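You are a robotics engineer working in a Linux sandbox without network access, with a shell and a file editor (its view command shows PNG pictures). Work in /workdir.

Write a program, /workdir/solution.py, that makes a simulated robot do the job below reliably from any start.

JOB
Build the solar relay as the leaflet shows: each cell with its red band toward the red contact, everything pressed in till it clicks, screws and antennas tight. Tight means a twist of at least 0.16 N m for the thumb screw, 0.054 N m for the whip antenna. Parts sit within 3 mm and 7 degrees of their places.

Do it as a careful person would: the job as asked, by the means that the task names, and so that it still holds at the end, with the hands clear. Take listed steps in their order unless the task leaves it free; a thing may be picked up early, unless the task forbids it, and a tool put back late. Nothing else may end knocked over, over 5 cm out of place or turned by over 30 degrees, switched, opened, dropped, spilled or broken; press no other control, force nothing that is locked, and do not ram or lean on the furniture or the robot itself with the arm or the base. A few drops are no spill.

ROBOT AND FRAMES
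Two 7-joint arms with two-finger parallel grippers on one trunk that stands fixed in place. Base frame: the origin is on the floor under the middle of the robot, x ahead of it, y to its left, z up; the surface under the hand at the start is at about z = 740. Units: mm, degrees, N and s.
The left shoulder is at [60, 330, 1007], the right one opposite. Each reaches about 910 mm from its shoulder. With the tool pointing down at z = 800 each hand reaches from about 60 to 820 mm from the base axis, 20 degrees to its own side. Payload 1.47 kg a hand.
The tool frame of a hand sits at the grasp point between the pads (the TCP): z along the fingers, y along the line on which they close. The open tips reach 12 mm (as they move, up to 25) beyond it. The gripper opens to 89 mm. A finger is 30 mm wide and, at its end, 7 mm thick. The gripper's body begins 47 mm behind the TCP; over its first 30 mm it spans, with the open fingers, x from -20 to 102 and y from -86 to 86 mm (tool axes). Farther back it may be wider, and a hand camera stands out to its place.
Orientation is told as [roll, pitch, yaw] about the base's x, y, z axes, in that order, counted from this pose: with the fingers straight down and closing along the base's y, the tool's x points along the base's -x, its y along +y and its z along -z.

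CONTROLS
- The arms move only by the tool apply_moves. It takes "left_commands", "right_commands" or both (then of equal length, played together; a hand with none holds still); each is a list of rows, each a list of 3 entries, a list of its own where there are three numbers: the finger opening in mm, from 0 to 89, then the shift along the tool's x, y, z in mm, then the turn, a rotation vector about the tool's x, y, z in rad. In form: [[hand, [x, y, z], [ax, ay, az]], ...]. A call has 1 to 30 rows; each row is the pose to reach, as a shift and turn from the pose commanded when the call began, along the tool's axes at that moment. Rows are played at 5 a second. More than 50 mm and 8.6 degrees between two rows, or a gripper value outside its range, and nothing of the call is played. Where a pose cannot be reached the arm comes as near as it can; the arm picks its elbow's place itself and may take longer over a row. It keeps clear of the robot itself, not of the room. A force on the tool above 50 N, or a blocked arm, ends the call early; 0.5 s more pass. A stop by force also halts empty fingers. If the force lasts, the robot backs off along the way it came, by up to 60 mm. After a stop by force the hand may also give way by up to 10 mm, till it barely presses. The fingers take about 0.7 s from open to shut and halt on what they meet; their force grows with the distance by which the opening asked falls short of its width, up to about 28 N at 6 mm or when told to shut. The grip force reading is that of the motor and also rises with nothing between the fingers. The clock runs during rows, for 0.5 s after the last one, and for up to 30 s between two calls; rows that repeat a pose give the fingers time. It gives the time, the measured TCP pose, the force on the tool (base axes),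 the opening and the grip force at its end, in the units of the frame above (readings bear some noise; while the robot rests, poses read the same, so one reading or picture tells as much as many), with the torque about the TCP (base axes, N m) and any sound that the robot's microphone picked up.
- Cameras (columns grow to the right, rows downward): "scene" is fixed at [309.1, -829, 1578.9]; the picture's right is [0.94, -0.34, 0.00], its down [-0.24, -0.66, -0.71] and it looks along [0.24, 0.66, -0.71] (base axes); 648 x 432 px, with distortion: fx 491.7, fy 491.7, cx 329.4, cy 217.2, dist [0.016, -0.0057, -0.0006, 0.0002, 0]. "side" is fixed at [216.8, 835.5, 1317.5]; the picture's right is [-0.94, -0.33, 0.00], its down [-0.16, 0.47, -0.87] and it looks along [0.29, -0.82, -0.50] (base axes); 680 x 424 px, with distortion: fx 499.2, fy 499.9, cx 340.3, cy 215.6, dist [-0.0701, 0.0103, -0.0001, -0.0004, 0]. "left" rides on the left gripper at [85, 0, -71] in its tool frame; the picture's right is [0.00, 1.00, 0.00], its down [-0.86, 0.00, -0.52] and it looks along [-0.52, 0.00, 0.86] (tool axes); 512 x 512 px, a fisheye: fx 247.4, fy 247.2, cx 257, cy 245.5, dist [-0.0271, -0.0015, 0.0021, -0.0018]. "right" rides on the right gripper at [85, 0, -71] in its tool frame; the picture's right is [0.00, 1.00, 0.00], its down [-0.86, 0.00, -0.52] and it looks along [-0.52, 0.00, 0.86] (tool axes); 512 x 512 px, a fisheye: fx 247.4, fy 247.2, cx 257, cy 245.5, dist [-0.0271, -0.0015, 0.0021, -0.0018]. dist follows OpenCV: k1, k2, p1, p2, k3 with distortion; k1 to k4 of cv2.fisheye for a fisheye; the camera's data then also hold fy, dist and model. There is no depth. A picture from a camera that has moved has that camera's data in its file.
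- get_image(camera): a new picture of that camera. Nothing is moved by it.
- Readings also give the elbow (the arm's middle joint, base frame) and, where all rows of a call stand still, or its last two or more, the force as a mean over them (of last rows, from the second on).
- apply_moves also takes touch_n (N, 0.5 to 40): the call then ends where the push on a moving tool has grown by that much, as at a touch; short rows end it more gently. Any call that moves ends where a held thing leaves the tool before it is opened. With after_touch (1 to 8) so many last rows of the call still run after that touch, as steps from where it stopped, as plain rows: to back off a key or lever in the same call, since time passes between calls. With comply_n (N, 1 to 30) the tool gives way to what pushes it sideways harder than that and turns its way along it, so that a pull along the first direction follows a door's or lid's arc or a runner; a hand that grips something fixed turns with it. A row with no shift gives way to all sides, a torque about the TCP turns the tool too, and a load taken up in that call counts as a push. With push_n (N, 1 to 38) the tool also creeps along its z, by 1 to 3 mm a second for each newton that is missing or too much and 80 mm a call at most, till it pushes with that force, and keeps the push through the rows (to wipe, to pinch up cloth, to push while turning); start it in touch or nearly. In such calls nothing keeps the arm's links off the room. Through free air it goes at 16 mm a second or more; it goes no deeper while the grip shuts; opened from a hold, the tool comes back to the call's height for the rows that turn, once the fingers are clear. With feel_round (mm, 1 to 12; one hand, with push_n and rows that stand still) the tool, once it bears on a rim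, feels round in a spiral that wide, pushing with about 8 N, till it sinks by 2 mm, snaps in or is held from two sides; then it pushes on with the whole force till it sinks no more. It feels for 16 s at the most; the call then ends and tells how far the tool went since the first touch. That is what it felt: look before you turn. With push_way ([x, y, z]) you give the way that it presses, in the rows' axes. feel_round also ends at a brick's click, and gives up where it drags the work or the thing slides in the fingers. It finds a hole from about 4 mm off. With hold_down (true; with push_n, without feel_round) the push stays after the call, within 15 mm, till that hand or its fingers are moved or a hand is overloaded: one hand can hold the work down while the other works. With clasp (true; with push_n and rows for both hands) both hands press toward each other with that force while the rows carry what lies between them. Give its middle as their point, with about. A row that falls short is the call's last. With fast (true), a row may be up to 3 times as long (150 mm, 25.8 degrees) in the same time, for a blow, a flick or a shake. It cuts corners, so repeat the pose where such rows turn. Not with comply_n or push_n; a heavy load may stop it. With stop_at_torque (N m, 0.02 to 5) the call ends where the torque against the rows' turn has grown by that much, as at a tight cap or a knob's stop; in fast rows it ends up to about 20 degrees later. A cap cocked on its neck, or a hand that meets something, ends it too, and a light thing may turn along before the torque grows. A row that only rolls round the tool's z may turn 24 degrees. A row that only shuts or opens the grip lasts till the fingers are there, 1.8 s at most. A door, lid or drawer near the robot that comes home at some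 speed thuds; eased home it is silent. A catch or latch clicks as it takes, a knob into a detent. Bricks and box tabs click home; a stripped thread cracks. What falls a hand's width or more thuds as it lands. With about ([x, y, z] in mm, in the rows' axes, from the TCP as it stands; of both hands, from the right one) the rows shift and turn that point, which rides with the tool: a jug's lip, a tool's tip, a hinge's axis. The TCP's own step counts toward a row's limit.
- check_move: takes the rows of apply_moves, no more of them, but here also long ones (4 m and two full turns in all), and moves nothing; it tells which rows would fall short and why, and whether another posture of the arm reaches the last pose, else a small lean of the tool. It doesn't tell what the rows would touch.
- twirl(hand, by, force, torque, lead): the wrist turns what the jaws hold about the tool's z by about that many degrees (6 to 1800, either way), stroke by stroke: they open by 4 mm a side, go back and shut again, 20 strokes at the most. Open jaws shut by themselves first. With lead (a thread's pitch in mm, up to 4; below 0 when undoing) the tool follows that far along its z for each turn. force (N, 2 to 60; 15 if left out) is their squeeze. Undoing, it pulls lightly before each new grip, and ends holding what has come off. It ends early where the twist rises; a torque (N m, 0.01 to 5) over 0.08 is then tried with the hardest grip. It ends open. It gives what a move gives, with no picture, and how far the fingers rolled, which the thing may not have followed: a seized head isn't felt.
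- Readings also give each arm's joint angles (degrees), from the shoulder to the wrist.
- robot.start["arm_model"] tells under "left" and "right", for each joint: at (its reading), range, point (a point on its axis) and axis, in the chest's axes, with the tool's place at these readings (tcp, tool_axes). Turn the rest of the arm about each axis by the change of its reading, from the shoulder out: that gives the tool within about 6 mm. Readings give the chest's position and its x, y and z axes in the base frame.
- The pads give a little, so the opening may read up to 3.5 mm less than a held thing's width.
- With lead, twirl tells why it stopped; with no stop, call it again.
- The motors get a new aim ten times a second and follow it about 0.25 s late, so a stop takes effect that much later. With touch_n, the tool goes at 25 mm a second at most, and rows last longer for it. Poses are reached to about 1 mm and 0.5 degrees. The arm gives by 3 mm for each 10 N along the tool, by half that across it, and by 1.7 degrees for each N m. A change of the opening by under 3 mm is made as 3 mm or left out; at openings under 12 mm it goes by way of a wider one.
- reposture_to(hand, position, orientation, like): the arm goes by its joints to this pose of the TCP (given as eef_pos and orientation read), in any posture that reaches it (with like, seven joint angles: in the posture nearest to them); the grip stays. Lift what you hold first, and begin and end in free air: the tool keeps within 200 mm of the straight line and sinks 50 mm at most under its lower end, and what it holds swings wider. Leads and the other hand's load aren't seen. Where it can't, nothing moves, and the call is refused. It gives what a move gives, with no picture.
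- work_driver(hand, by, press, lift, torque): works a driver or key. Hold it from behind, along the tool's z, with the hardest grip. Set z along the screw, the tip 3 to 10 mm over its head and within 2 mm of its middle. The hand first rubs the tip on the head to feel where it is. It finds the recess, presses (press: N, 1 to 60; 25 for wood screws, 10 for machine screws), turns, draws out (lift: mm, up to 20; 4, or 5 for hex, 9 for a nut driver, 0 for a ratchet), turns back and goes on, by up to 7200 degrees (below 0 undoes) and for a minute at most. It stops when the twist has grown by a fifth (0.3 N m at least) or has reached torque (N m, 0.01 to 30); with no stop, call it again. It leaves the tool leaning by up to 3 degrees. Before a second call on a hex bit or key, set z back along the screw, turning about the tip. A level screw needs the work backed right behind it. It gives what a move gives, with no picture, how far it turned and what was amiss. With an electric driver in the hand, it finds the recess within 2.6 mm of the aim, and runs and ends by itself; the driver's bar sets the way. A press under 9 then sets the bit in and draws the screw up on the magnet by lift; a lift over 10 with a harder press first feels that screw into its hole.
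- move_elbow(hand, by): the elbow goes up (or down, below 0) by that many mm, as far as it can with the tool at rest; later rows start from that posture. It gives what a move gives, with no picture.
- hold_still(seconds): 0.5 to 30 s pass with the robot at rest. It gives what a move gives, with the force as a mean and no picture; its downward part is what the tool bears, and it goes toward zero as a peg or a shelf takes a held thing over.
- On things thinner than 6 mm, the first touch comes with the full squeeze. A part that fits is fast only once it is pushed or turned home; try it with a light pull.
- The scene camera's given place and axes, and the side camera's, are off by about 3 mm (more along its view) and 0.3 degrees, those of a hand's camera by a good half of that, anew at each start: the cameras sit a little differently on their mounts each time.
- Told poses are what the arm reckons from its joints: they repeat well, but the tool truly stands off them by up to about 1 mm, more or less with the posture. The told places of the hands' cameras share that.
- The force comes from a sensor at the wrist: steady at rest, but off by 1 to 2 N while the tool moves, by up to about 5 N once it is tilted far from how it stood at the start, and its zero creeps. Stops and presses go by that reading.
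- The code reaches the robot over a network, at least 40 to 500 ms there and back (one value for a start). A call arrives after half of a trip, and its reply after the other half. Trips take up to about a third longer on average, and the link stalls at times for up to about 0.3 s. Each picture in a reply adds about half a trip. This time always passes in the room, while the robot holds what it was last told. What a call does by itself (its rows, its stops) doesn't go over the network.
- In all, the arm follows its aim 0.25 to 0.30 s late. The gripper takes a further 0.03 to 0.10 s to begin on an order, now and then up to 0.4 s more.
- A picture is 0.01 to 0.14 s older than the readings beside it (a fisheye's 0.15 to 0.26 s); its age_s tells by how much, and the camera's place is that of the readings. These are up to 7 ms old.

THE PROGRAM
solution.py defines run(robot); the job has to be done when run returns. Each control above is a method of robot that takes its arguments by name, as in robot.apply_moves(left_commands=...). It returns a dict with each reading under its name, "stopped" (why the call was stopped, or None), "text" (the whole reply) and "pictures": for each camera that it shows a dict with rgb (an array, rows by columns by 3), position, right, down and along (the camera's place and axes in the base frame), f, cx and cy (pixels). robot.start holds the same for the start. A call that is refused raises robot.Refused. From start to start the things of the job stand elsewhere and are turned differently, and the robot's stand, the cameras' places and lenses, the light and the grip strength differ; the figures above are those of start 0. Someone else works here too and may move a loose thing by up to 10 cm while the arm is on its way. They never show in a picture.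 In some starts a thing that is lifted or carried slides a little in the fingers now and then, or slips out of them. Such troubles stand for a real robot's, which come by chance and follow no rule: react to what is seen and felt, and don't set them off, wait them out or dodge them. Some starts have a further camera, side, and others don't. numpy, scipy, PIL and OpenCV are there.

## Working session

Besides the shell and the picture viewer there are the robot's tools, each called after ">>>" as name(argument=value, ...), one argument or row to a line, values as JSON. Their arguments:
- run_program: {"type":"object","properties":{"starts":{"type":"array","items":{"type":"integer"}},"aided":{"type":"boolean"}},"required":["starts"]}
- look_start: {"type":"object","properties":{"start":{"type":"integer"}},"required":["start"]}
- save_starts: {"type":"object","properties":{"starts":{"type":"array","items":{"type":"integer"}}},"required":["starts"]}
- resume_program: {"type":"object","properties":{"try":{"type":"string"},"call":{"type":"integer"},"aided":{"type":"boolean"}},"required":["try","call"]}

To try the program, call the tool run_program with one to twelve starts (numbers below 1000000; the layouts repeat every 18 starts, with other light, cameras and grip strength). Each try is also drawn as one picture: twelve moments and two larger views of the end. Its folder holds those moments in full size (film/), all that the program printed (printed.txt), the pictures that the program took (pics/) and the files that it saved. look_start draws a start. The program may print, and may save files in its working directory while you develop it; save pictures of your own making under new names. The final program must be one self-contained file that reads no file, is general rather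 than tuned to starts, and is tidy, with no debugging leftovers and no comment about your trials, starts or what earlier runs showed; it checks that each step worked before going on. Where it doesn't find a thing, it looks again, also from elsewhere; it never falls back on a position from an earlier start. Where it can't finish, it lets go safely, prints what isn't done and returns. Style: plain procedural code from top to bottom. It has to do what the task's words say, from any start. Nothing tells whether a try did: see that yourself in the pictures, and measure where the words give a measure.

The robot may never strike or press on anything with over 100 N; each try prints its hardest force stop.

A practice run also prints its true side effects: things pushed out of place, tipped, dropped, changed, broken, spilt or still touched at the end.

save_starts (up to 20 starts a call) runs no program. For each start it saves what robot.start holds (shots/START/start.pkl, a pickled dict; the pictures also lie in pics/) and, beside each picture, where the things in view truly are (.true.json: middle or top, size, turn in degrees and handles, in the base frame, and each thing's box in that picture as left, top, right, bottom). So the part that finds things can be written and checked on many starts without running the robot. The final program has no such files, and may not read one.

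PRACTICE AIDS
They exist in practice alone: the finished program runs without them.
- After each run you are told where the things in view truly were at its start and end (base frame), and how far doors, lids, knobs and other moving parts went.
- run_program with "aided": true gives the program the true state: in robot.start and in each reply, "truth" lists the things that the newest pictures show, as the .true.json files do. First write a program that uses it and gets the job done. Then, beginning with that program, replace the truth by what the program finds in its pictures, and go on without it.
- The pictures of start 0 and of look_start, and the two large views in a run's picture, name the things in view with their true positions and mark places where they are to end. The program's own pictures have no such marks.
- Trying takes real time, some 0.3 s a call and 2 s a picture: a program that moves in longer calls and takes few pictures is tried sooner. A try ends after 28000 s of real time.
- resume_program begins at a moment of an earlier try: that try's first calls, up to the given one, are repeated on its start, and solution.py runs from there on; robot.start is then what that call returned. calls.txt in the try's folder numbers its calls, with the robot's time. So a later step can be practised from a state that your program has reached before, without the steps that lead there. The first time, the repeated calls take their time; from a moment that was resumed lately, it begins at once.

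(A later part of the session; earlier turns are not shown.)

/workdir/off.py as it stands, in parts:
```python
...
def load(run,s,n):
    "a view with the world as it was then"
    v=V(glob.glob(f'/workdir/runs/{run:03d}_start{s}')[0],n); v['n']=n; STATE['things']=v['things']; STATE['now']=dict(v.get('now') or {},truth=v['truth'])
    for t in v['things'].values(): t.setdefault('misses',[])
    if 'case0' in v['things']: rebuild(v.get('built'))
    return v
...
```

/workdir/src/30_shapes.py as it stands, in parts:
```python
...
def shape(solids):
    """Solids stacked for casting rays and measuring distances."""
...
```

```bash
cd /workdir; ls runs | tail -20; ls runs/033_start100; ls runs/033_start100/film; md5sum solution.py; wc -l solution.py; cat ends.py
```

```text
031_start1
031_start16
031_start2
031_start3
031_start4
031_start9
032_start1
032_start16
032_start2
032_start3
032_start4
032_start9
033_start100
033_start101
033_start102
033_start103
033_start104
033_start105
033_start106
033_start107
calls.txt
film
film.png
pics
printed.txt
solution.py
00_0s.png
01_37s.png
02_99s.png
03_142s.png
04_209s.png
05_290s.png
06_402s.png
07_560s.png
08_852s.png
09_1018s.png
10_1216s.png
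11_1464s.png
b19873d6a66d8c4801e7b47b06771b2d  solution.py
2274 solution.py
exec(open('off.py').read())
ims=[]
for d in sorted(glob.glob(f'runs/{sys.argv[1]}_start*')):
    s=int(d.split('start')[1]); n=int(sorted(glob.glob(d+'/view*.pkl'))[-1][-7:-4]); v=V(d,n); c=v['things']['case0']['pose']
    ims.append(tagged(crop(v,carry(c,[0,0,70]),r=215,size=330),s))
show(ims,4)
```

View /workdir/runs/033_start100/film.png

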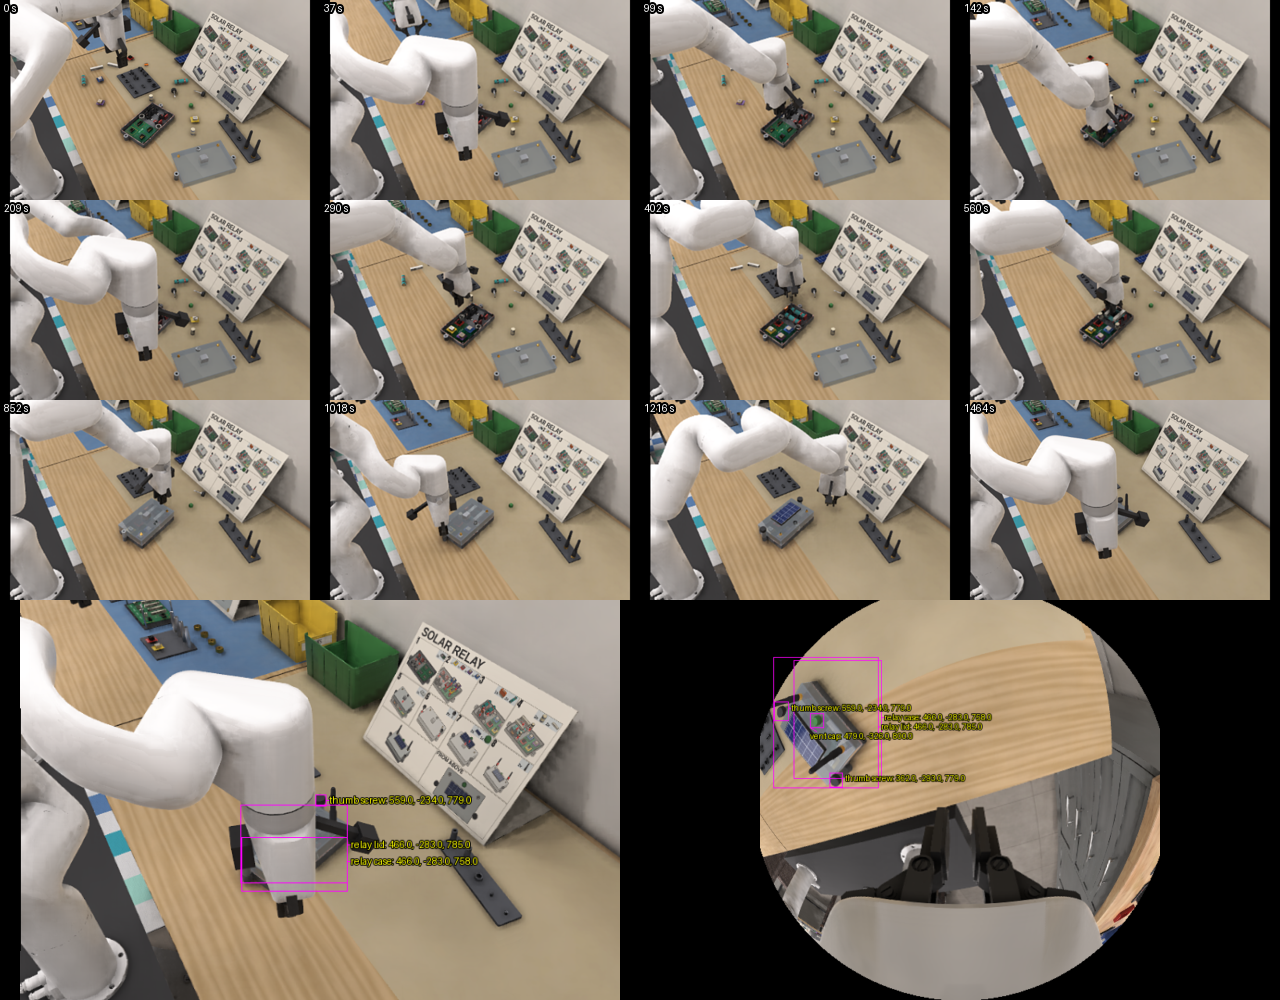

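```bash
cd /workdir; ls runs/033_start100/pics | wc -l; ls runs/033_start100/pics | tail -12; cat runs/033_start100/printed.txt; cmp solution.py runs/033_start100/solution.py && echo same
```

```text
248
598_right.json
598_right.png
600_right.json
600_right.png
608_right.json
608_right.png
611_right.json
611_right.png
618_right.json
618_right.png
622_right.json
622_right.png
Fitted: radio
Fitted: position
Fitted: charger
Fitted: sensor
Fitted: fuse
Fitted: cell
Fitted: cell
Fitted: capsule
Fitted: capsule
Fitted: keeper
Fitted: keeper
Fitted: lid
Trouble: the screw0 is not between the fingers
Fitted: screw
Fitted: screw
Trouble: there is no clear way
Trouble: there is no clear way
Fitted: panel
Fitted: vent
Fitted: antenna
Fitted: antenna
The relay is built.
same
```

```bash
cd /workdir; cat > lastpics.py <<'EOF'
import sys,glob,json,cv2,numpy as np
run=sys.argv[1]; back=[int(a) for a in sys.argv[2].split(',')]
rows=[]
for d in sorted(glob.glob(f'runs/{run}_start*')):
    ps=sorted([p for p in glob.glob(d+'/pics/*.png') if 'left' in p or 'right' in p], key=lambda p:int(p.split('/')[-1].split('_')[0]))
    for b in back:
        im=cv2.imread(ps[-b])[20:400,66:446].copy()
        cv2.putText(im,d.split('start')[1]+' '+ps[-b].split('/')[-1][:-4],(4,16),0,.5,(0,255,255),1)
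        rows.append(im)
while len(rows)%4: rows.append(np.zeros_like(rows[0]))
cv2.imwrite('x.png',np.vstack([np.hstack(rows[i:i+4]) for i in range(0,len(rows),4)]))
EOF
python3 lastpics.py 033 2; cat runs/033_start100/pics/622_right.json; grep -n "def final_check" -A40 solution.py | head -80; sed -n '/^def run/,$p' solution.py
```

```text
{"position": [464.3, -402.8, 1005.4], "right": [-0.7198, -0.6942, 0.0031], "down": [-0.5999, 0.6243, 0.5005], "along": [-0.3494, 0.3583, -0.8657], "f": 247.4, "cx": 257.0, "cy": 245.5, "fy": 247.2, "dist": [-0.0271, -0.0015, 0.0021, -0.0018], "model": "fisheye", "age_s": 0.174}def run(robot):
    begin(robot)
    to_do = all_seats()
    try:
        find_everything()
        while to_do and fit_part(*to_do[0]):
            print("Fitted:", to_do.pop(0)[0])
    except Trouble as trouble:
        print("Trouble:", trouble)
    withdraw()
    print("Not done: " + ", ".join(kind for kind, _ in to_do) if to_do else "The relay is built.")
```

View /workdir/x.png

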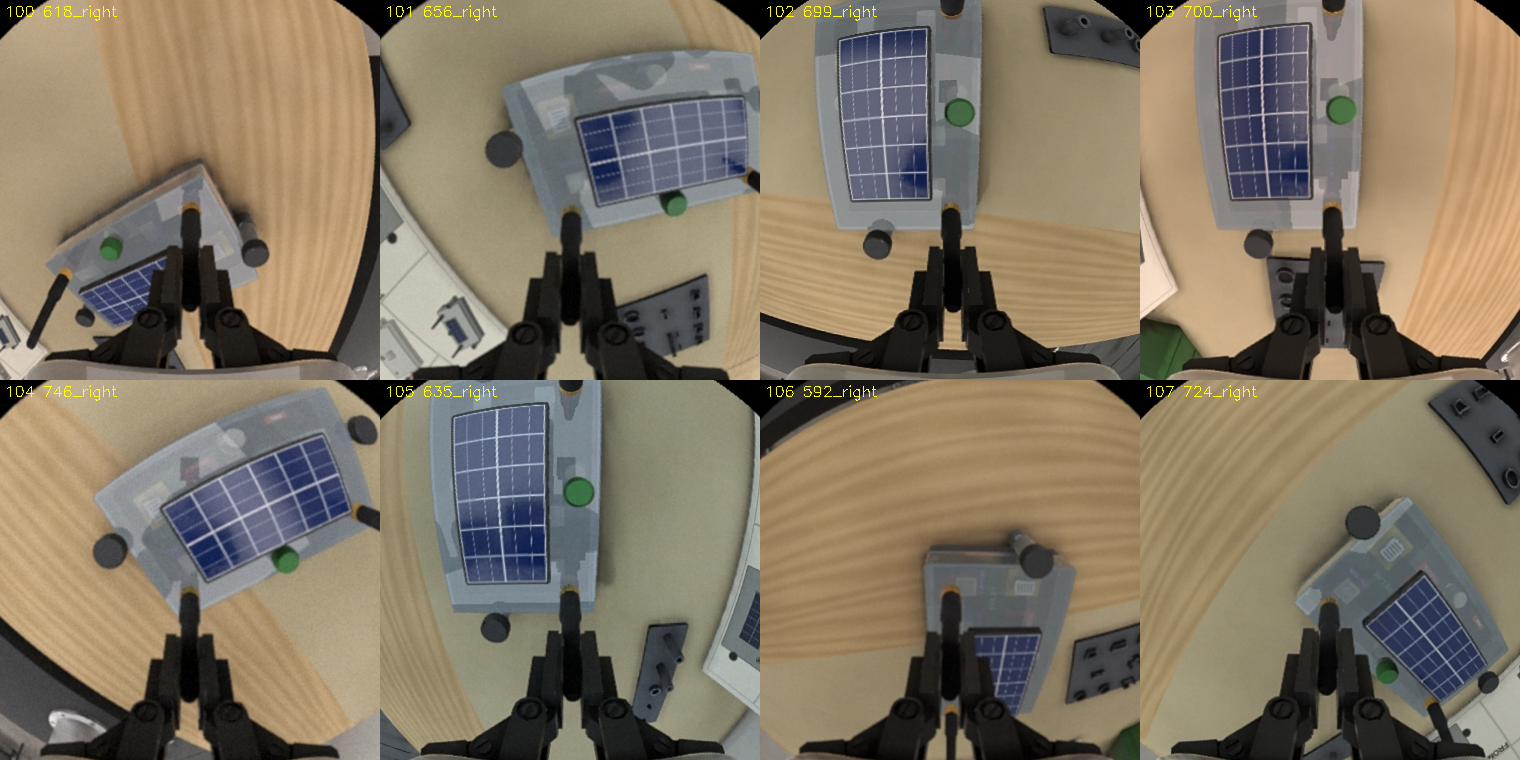

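>>> save_starts(
  starts=[100,101,102,103,104,105,106,107],
)

```text
shots/100: start.pkl, pics/000_scene.true.json, pics/000_right.true.json, pics/000_left.true.json, pics/000_side.true.json
shots/101: start.pkl, pics/000_scene.true.json, pics/000_right.true.json, pics/000_left.true.json, pics/000_side.true.json
shots/102: start.pkl, pics/000_scene.true.json, pics/000_right.true.json, pics/000_left.true.json, pics/000_side.true.json
shots/103: start.pkl, pics/000_scene.true.json, pics/000_right.true.json, pics/000_left.true.json, pics/000_side.true.json
shots/104: start.pkl, pics/000_scene.true.json, pics/000_right.true.json, pics/000_left.true.json, pics/000_side.true.json
shots/105: start.pkl, pics/000_scene.true.json, pics/000_right.true.json, pics/000_left.true.json, pics/000_side.true.json
shots/106: start.pkl, pics/000_scene.true.json, pics/000_right.true.json, pics/000_left.true.json, pics/000_side.true.json
shots/107: start.pkl, pics/000_scene.true.json, pics/000_right.true.json, pics/000_left.true.json, pics/000_side.true.json
```

```bash
cd /workdir; cat off.py; head -30 runs/033_start100/calls.txt
```

```text
import glob,pickle,time,sys
for f in sorted(glob.glob('/workdir/src/*.py')): exec(compile(open(f).read(),f,'exec'))
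import meas; from meas import sheet,save
STATE['tables']=colour_tables(); STATE['failed']=[]
def mk(c,opening=None,gain=1):
    v={k:c[k] for k in ('f','fy','cx','cy','dist')}; v['camera']=meas.campose(c); v['image']=(c['rgb']*gain).astype(np.float32)
    v['tool']=c['tool']; v['opening']=c['opening']; v['hand']=(hand_shape(c['opening']),c['tool']); return v
def draw(view,model,pose,s=4,reach=3,screens=(),size=None,gam=.7):
    f=match_edges(view,model,pose,reach,list(screens))
    c=pixels(view,carry(inverse(view['camera'])@pose,model['corners'])); lo=np.clip(c.min(0)-8,0,500).astype(int); hi=np.clip(c.max(0)+8,10,511).astype(int)
    if size:
        m=(lo+hi)//2; r=max(hi-lo)//2; s=size/(2*r); lo=m-r; hi=m+r
    im=cv2.warpAffine(view['image'],np.array([[s,0,-lo[0]*s],[0,s,-lo[1]*s]],float),(size,size) if size else tuple(((hi-lo)*s).astype(int)),flags=cv2.INTER_CUBIC)
    im=(255*(np.clip(im,0,255)/255)**gam).astype(np.uint8)
    for p,t,w in zip(f['places'],f['targets'],f['weights']):
        a,b=((p-lo)*s*16).astype(int),((t-lo)*s*16).astype(int)
        if w>.1: cv2.line(im,tuple(a),tuple(b),(0,255,0),1,cv2.LINE_AA,4)
        cv2.circle(im,tuple(a),14,(255,0,255),-1,cv2.LINE_AA,4)
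    return im
def dims(views,model,pose,which=None,reach=3,poses=None):
    poses=poses or [pose]*len(views)
    F=[match_edges(v,model,p,reach,[]) for v,p in zip(views,poses)]
    for i,so in enumerate(model['solids']):
        if which and i not in which: continue
        c=np.r_[so['foot'],so['top']]; lo,hi=c.min(0),c.max(0)
        def res(x):
            out=[]
            for f,p in zip(F,poses):
                m=f['solid']==i; t=(f['points'][m]-lo)/(hi-lo)
                if so['flat']: t[:,2]=1
                g={k:f[k][m] for k in ('targets','normals')}; g['view']=f['view']; g['points']=f['points'][m]+(1-t)*x[:3]+t*x[3:]
                out.append(misses(g,inverse(f['view']['camera'])@p))
            return np.concatenate(out)
        w=np.concatenate([f['weights'][f['solid']==i] for f in F])
        if w.sum()<1: continue
        x=adjust(res,w,np.zeros(6),np.full(6,1.5),1.5); x=adjust(res,w,x,np.full(6,1.5),.8); a,b=lo+x[:3],hi+x[3:]
        print(f"{i:2d} {NAMES[so['colour']]:6s} mid {(a+b)[0]/2:6.1f} {(a+b)[1]/2:6.1f} size {(b-a)[0]:5.1f} {(b-a)[1]:5.1f} z {a[2]:5.1f} {b[2]:5.1f} | d {x.round(1)} w {w.sum():.0f}")
def colours(views,model,pose):
    out={}
    for v in views:
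        seen=inverse(v['camera'])@pose; sk=model['skin']; k=np.argmax(SIGHTS@unit(inverse(seen)[:3,3]-model['middle']))
        P=carry(seen,sk['points']); m=(sk['shown'][k]>.3*sk['shown'].max())&~covered(v,P,[v['hand']])
        if not m.any(): continue
        for c,p in zip(sk['colours'][m],sample(v['image'],pixels(v,P[m]))): out.setdefault(c,[]).append(p)
    for c,p in out.items():
        p=np.array(p); p=p[np.argsort(p.sum(1))]; n=len(p)
        print('   ',NAMES[c],n,[p[int(n*a):int(n*b)+1].mean(0).round().astype(int).tolist() for a,b in ((.05,.2),(.4,.6),(.8,.95))],'fit',STATE['tables'][c,bins(p)].mean().round(2))
def allviews(run='006_start0',pat='*'):
    return {f.split('/')[-1][:-4]:mk(meas.L(f.split('/')[-1][:-4],run)) for f in sorted(glob.glob(f'runs/{run}/{pat}.pkl')) if 'fing' not in f}
def seeing(V,P,far=230,n=8):
    out=[]
    for k,v in V.items():
        p=carry(inverse(v['camera']),[P]); u=pixels(v,p)[0]
        if np.linalg.norm(p)<far and np.hypot(*(u-255))<215 and not covered(v,p,[v['hand']])[0]: out.append((np.linalg.norm(p),k))
    return [V[k] for d,k in sorted(out)[:n]]
def study(V,solids,P,lee=[3,3,.01,.01,.01,8],n=6,far=230,size=250):
    m=model_of(solids,1.5); vs=seeing(V,P[:3,3],far,n+4)
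    P,s=fit([(v,m,[]) for v in vs],P,lee); print('pose',P[:3,3].round(2),round(heading(P),1),P[:3,2].round(3),'support',round(s,2),len(vs))
    dims(vs,m,P); colours(vs,m,P)
    ims=[draw(v,m,P,size=size) for v in vs[:n]]
    return ims+[ims[0]*0]*(n-len(ims))
STATE['models']=all_models()
def V(run,n):
    d=pickle.load(open(glob.glob(f'/workdir/runs/{run:03d}_*/view{n:03d}.pkl')[0],'rb')) if isinstance(run,int) else pickle.load(open(f'{run}/view{n:03d}.pkl','rb'))
    d['image']=d['rgb'].astype(np.float32); d['hand']=(hand_shape(d['opening']),d['tool']); d.setdefault('loads',[]); STATE['casts']={d['side']:d['cast']}; balance(d); return d
def crop(v,P,r=60,size=300,gam=.7):
    m=pixels(v,carry(inverse(v['camera']),[P]))[0]; s=size/(2*r); lo=m-r
    im=cv2.warpAffine(v['image'],np.array([[s,0,-lo[0]*s],[0,s,-lo[1]*s]],float),(size,size),flags=cv2.INTER_CUBIC)
    return (255*(np.clip(im,0,255)/255)**gam).astype(np.uint8)
def tagged(im,t): cv2.putText(im,str(t),(3,14),0,.45,(255,255,0),1); return im
exec(open('/workdir/dev.py').read())
def survey_of(s):
    run=glob.glob(f'/workdir/runs/01[01]_start{s}')[0]; M=pickle.load(open(run+'/mounts.pkl','rb')); r=pickle.load(open(run+'/start.pkl','rb'))
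    vs=[V(run,n) for n in range(1,13)]; STATE['casts']={}; STATE['mounts']=M; read_arms(r); STATE['now']=r; STATE['aside']={h:False for h in HANDS}
    for v in vs: v['camera']=v['tool']@M[v['side']]
    for h in HANDS: find_cast(h,[v for v in vs if v['side']==h])
    T={}
    for t in r['truth']+[t for v in vs for t in v['truth']]: T[t['name'],tuple(t['centre'])]=t
    return vs,list(T.values())
LAYOUTS=list(range(15))+[16]
def load(run,s,n):
    "a view with the world as it was then"
    v=V(glob.glob(f'/workdir/runs/{run:03d}_start{s}')[0],n); v['n']=n; STATE['things']=v['things']; STATE['now']=dict(v.get('now') or {},truth=v['truth'])
    for t in v['things'].values(): t.setdefault('misses',[])
    if 'case0' in v['things']: rebuild(v.get('built'))
    return v
def incase(T):
    c=truthpose([t for t in T if t['name']=='relay case'][0])
    for t in T:
        p=carry(inverse(c),t['centre'])
        if abs(p[0])<120 and abs(p[1])<60: print('  ',t['name'],short(p),t['yaw']-heading(c),t['tilt'],t.get('foot_top_z'))
def world(run,s,tag):
    "the state at a checkpoint"
    f=sorted(glob.glob(f'/workdir/runs/{run:03d}_start{s}/check_*_{tag}.pkl'))[0]; STATE.update(pickle.load(open(f,'rb'))); rebuild(STATE.get('built')); return f
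def mapview(c,r=150,size=500):
    m=relief(standing())[0]; i,j=(np.array(c[:2])-MAP_CORNER).astype(int); p=m[max(i-r,0):i+r,j-r:j+r][::-1,::-1]
    return cv2.resize(cv2.applyColorMap(np.clip(22*np.sqrt(p-TABLE),0,255).astype(np.uint8),cv2.COLORMAP_TURBO)[:,:,::-1],(size,size),interpolation=cv2.INTER_NEAREST)
def show(ims,n=None):
    n=n or len(ims); ims=list(ims)+[ims[0]*0]*(-len(ims)%n); cv2.imwrite('/workdir/x.png',np.vstack([np.hstack(ims[i:i+n]) for i in range(0,len(ims),n)])[:,:,::-1])
1 5.6 s apply_moves
2 6.2 s get_image
3 7.9 s apply_moves
4 8.6 s get_image
5 12.8 s reposture_to
6 15.3 s reposture_to
7 15.9 s get_image
8 18.7 s reposture_to
9 19.4 s get_image
10 21.6 s reposture_to
11 22.3 s get_image
12 24.4 s reposture_to
13 25.1 s get_image
14 27.4 s reposture_to
15 28.0 s get_image
16 29.7 s reposture_to
17 30.3 s get_image
18 33.8 s reposture_to
19 37.0 s reposture_to
20 37.7 s get_image
21 39.5 s reposture_to
22 40.1 s get_image
23 41.6 s reposture_to
24 42.3 s get_image
25 45.4 s reposture_to
26 46.1 s get_image
27 77.0 s apply_moves
28 80.0 s reposture_to
29 82.5 s reposture_to
30 85.0 s reposture_to
```

```bash
cd /workdir; python3 -c "
import json
print(json.load(open('shots/100/pics/000_scene.true.json'))[:2] if isinstance(json.load(open('shots/100/pics/000_scene.true.json')),list) else list(json.load(open('shots/100/pics/000_scene.true.json')).items())[:2])"; grep -n "^def all_seats" -B2 -A22 solution.py; grep -n "SEATS" solution.py | head
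```

```text
[('time_s', 0.0), ('things', [{'name': 'relay case', 'centre': [476.0, -280.0, 758.0], 'size': [223.0, 120.0, 36.0], 'yaw': -160.0, 'tilt': 0, 'foot_top_z': [740.0, 776.0], 'box': [238, 220, 355, 320]}, {'name': 'drying capsule', 'centre': [597.0, -409.0, 755.0], 'size': [16.0, 16.0, 30.0], 'yaw': 8.0, 'tilt': 0, 'foot_top_z': [740.0, 770.0], 'box': [389, 276, 400, 293]}, {'name': 'drying capsule', 'centre': [557.0, -163.0, 755.0], 'size': [16.0, 16.0, 30.0], 'yaw': 8.0, 'tilt': 0, 'foot_top_z': [740.0, 770.0], 'box': [300, 203, 309, 220]}, {'name': 'relay lid', 'centre': [544.0, -538.0, 765.0], 'size': [222.0, 120.0, 50.0], 'yaw': -14.0, 'tilt': 0, 'foot_top_z': [740.0, 790.0], 'box': [347, 302, 490, 407]}, {'name': 'radio module', 'centre': [421.0, 84.0, 749.0], 'size': [28.0, 32.0, 19.0], 'yaw': 176.0, 'tilt': 0, 'foot_top_z': [740.0, 759.0], 'box': [186, 165, 203, 177]}, {'name': 'position module', 'centre': [363.0, -65.0, 749.0], 'size': [28.0, 32.0, 19.0], 'yaw': 47.0, 'tilt': 0, 'foot_top_z': [740.0, 759.0], 'box': [186, 214, 206, 227]}, {'name': 'charger module', 'centre': [620.0, 165.0, 750.0], 'size': [28.0, 32.0, 20.0], 'yaw': -76.0, 'tilt': 0, 'foot_top_z': [740.0, 760.0], 'box': [253, 119, 269, 130]}, {'name': 'sensor module', 'centre': [644.0, -359.0, 750.0], 'size': [28.0, 32.0, 20.0], 'yaw': -118.0, 'tilt': 0, 'foot_top_z': [740.0, 760.0], 'box': [389, 251, 409, 264]}, {'name': 'lithium cell', 'centre': [735.0, -133.0, 749.0], 'size': [18.0, 65.0, 18.0], 'yaw': -112.0, 'tilt': 0, 'foot_top_z': [740.0, 758.0], 'box': [354, 169, 385, 181]}, {'name': 'lithium cell', 'centre': [352.0, 117.0, 749.0], 'size': [18.0, 65.0, 18.0], 'yaw': -17.0, 'tilt': 0, 'foot_top_z': [740.0, 758.0], 'box': [154, 162, 164, 186]}, {'name': 'fuse', 'centre': [666.0, 78.0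, 743.0], 'size': [19.0, 6.0, 20.0], 'yaw': -21.0, 'tilt': 90, 'foot_top_z': [740.0, 746.0], 'box': [290, 136, 299, 143]}, {'name': 'cell keeper', 'centre': [522.0, 157.0, 746.0], 'size': [62.0, 13.0, 12.0], 'yaw': -52.0, 'tilt': 0, 'foot_top_z': [740.0, 752.0], 'box': [210, 134, 234, 147]}, {'name': 'cell keeper', 'centre': [441.0, 180.0, 746.0], 'size': [62.0, 13.0, 12.0], 'yaw': -10.0, 'tilt': 0, 'foot_top_z': [740.0, 752.0], 'box': [173, 140, 202, 154]}, {'name': 'thumb screw', 'centre': [660.0, -189.0, 751.0], 'size': [23.0, 23.0, 52.0], 'yaw': -117.0, 'tilt': 90, 'foot_top_z': [740.0, 763.0], 'box': [348, 190, 359, 211]}, {'name': 'thumb screw', 'centre': [756.0, -243.0, 751.0], 'size': [23.0, 23.0, 52.0], 'yaw': 116.0, 'tilt': 90, 'foot_top_z': [740.0, 763.0], 'box': [397, 194, 422, 209]}, {'name': 'vent cap', 'centre': [677.0, -289.0, 749.0], 'size': [19.0, 19.0, 18.0], 'yaw': -4.0, 'tilt': 0, 'foot_top_z': [740.0, 758.0], 'box': [386, 223, 396, 233]}])]
472-
473-
474:def all_seats():
475-    """The leaflet's steps in their order: each part's kind and its pose in the case."""
476-    seats = [(kind, shift(x, y, 8.5)) for kind, (x, y) in SOCKETS.items()]
477-    seats += [("fuse", shift(*FUSE_SLOT, 12))] + [("cell", shift(x, 0, 17) @ turn("x", -90)) for x in CELL_BAYS]
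478-    seats += [("capsule", shift(x, y, 4)) for x, y in RINGS] + [("keeper", shift(x, y, 27)) for x, y in KEEPER_POSTS]
479-    seats += [("lid", shift(z=20))] + [("screw", shift(x, y, 14)) for x, y in EARS]
480-    seats += [("panel", shift(z=59)), ("vent", shift(*VENT, 50.5))]
481-    return seats + [("antenna", shift(x, y, 52)) for x, y in JACKS]
482-
483-
484-@functools.cache
485-def rests(kind):
486-    """The ways in which a thing can lie on a level top, with its middle over the origin."""
487-    angles = dict(cell=[90], fuse=[90], screw=[90, 78, 180], capsule=[0, 90], keeper=[0, 90, 180],
488-                  vent=[0, 90, 180, 50], antenna=[0, 91], panel=[0, 180])
489-    tilts = [("x", angle) for angle in angles.get(kind, [0])]
490-    if kind in SOCKETS:
491-        tilts += [("x", 35), ("x", -35), ("x", 180), ("x", 132), ("x", -124), ("y", 121), ("y", -121)]
492-    part, poses = STATE["models"][kind], []
493-    for tilt in tilts:
494-        pose = turn(*tilt) @ shift(*-part["middle"])
495-        poses.append(lifted(pose, -carry(pose, part["corners"])[:, 2].min()))
496-    return poses
```

```bash
cd /workdir; cat > polar.py <<'EOF'
# Rectified top view of the open case, from the program's pictures taken last before the lid goes on
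import sys,glob,json,cv2,numpy as np
run=sys.argv[1]; out=[]
for d in sorted(glob.glob(f'runs/{run}_start*')):
    s=d.split('start')[1]
    T=[t for f in glob.glob(f'shots/{s}/pics/*.true.json') for t in json.load(open(f))['things'] if t['name']=='relay case'][0]
    a=np.radians(T['yaw']); R=np.array([[np.cos(a),-np.sin(a)],[np.sin(a),np.cos(a)]])
    gx,gy=np.meshgrid(np.arange(-125,125,.66),np.arange(75,-75,-.66))
    P=np.dstack([np.dstack([gx,gy])@R.T+T['centre'][:2],np.full(gx.shape,764.)])
    ps=sorted([p for p in glob.glob(d+'/pics/*.png') if 'left' in p or 'right' in p], key=lambda p:int(p.split('/')[-1].split('_')[0]))
    cands=[]
    for p in ps[14:]:
        c=json.load(open(p[:-4]+'.json')); M=np.array([c['right'],c['down'],c['along']])
        Q=(P-c['position'])@M.T; mid=Q[Q.shape[0]//2,Q.shape[1]*3//4]
        if np.linalg.norm(mid)>300 or mid[2]/np.linalg.norm(mid)<.7: continue
        r=np.hypot(Q[...,0],Q[...,1]); th=np.arctan2(r,Q[...,2]); k=c['dist']; td=th*(1+k[0]*th**2+k[1]*th**4+k[2]*th**6+k[3]*th**8)
        u=c['f']*td*Q[...,0]/r+c['cx']; v=c['fy']*td*Q[...,1]/r+c['cy']
        im=cv2.remap(cv2.imread(p),u.astype('f4'),v.astype('f4'),cv2.INTER_CUBIC)
        h=cv2.cvtColor(im,cv2.COLOR_BGR2HSV); teal=((h[...,0]>82)&(h[...,0]<102)&(h[...,1]>90)&(h[...,2]>50)&(gx>0)&(abs(gy)<45)&(gx<100)).sum()
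        cands.append((teal,p,im))
    t,p,im=max(cands,key=lambda c:c[0]); im=(255*(im/255)**.7).astype(np.uint8)
    cv2.putText(im,s+' '+p.split('/')[-1][:-4],(4,14),0,.5,(0,255,255),1); out.append(im)
while len(out)%4: out.append(out[0]*0)
cv2.imwrite('x.png',np.vstack([np.hstack(out[i:i+4]) for i in range(0,len(out),4)]))
EOF
python3 polar.py 033
```

```text
(no output)
```

View /workdir/x.png

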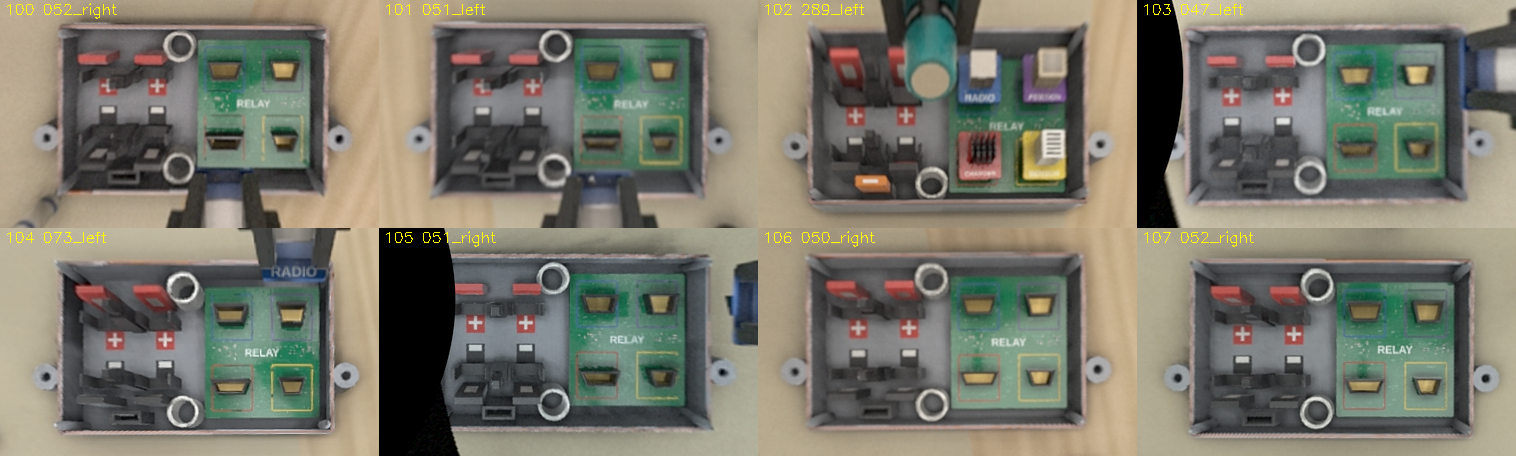

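```bash
cd /workdir; sed -i 's/Q.shape\[1\]\*3\/\/4/Q.shape[1]\/\/4/; s/(gx>0)&(abs(gy)<45)&(gx<100)).sum()/(abs(gy)<30)\&(((abs(gx+60)<7)|(abs(gx+28)<7)))); teal=min((teal\&(gx<-44)).sum(),(teal\&(gx>-44)).sum())/' polar.py; grep -n "^CELL_BAYS" solution.py; python3 polar.py 033
```

```text
364:CELL_BAYS = (-68, -30)
```

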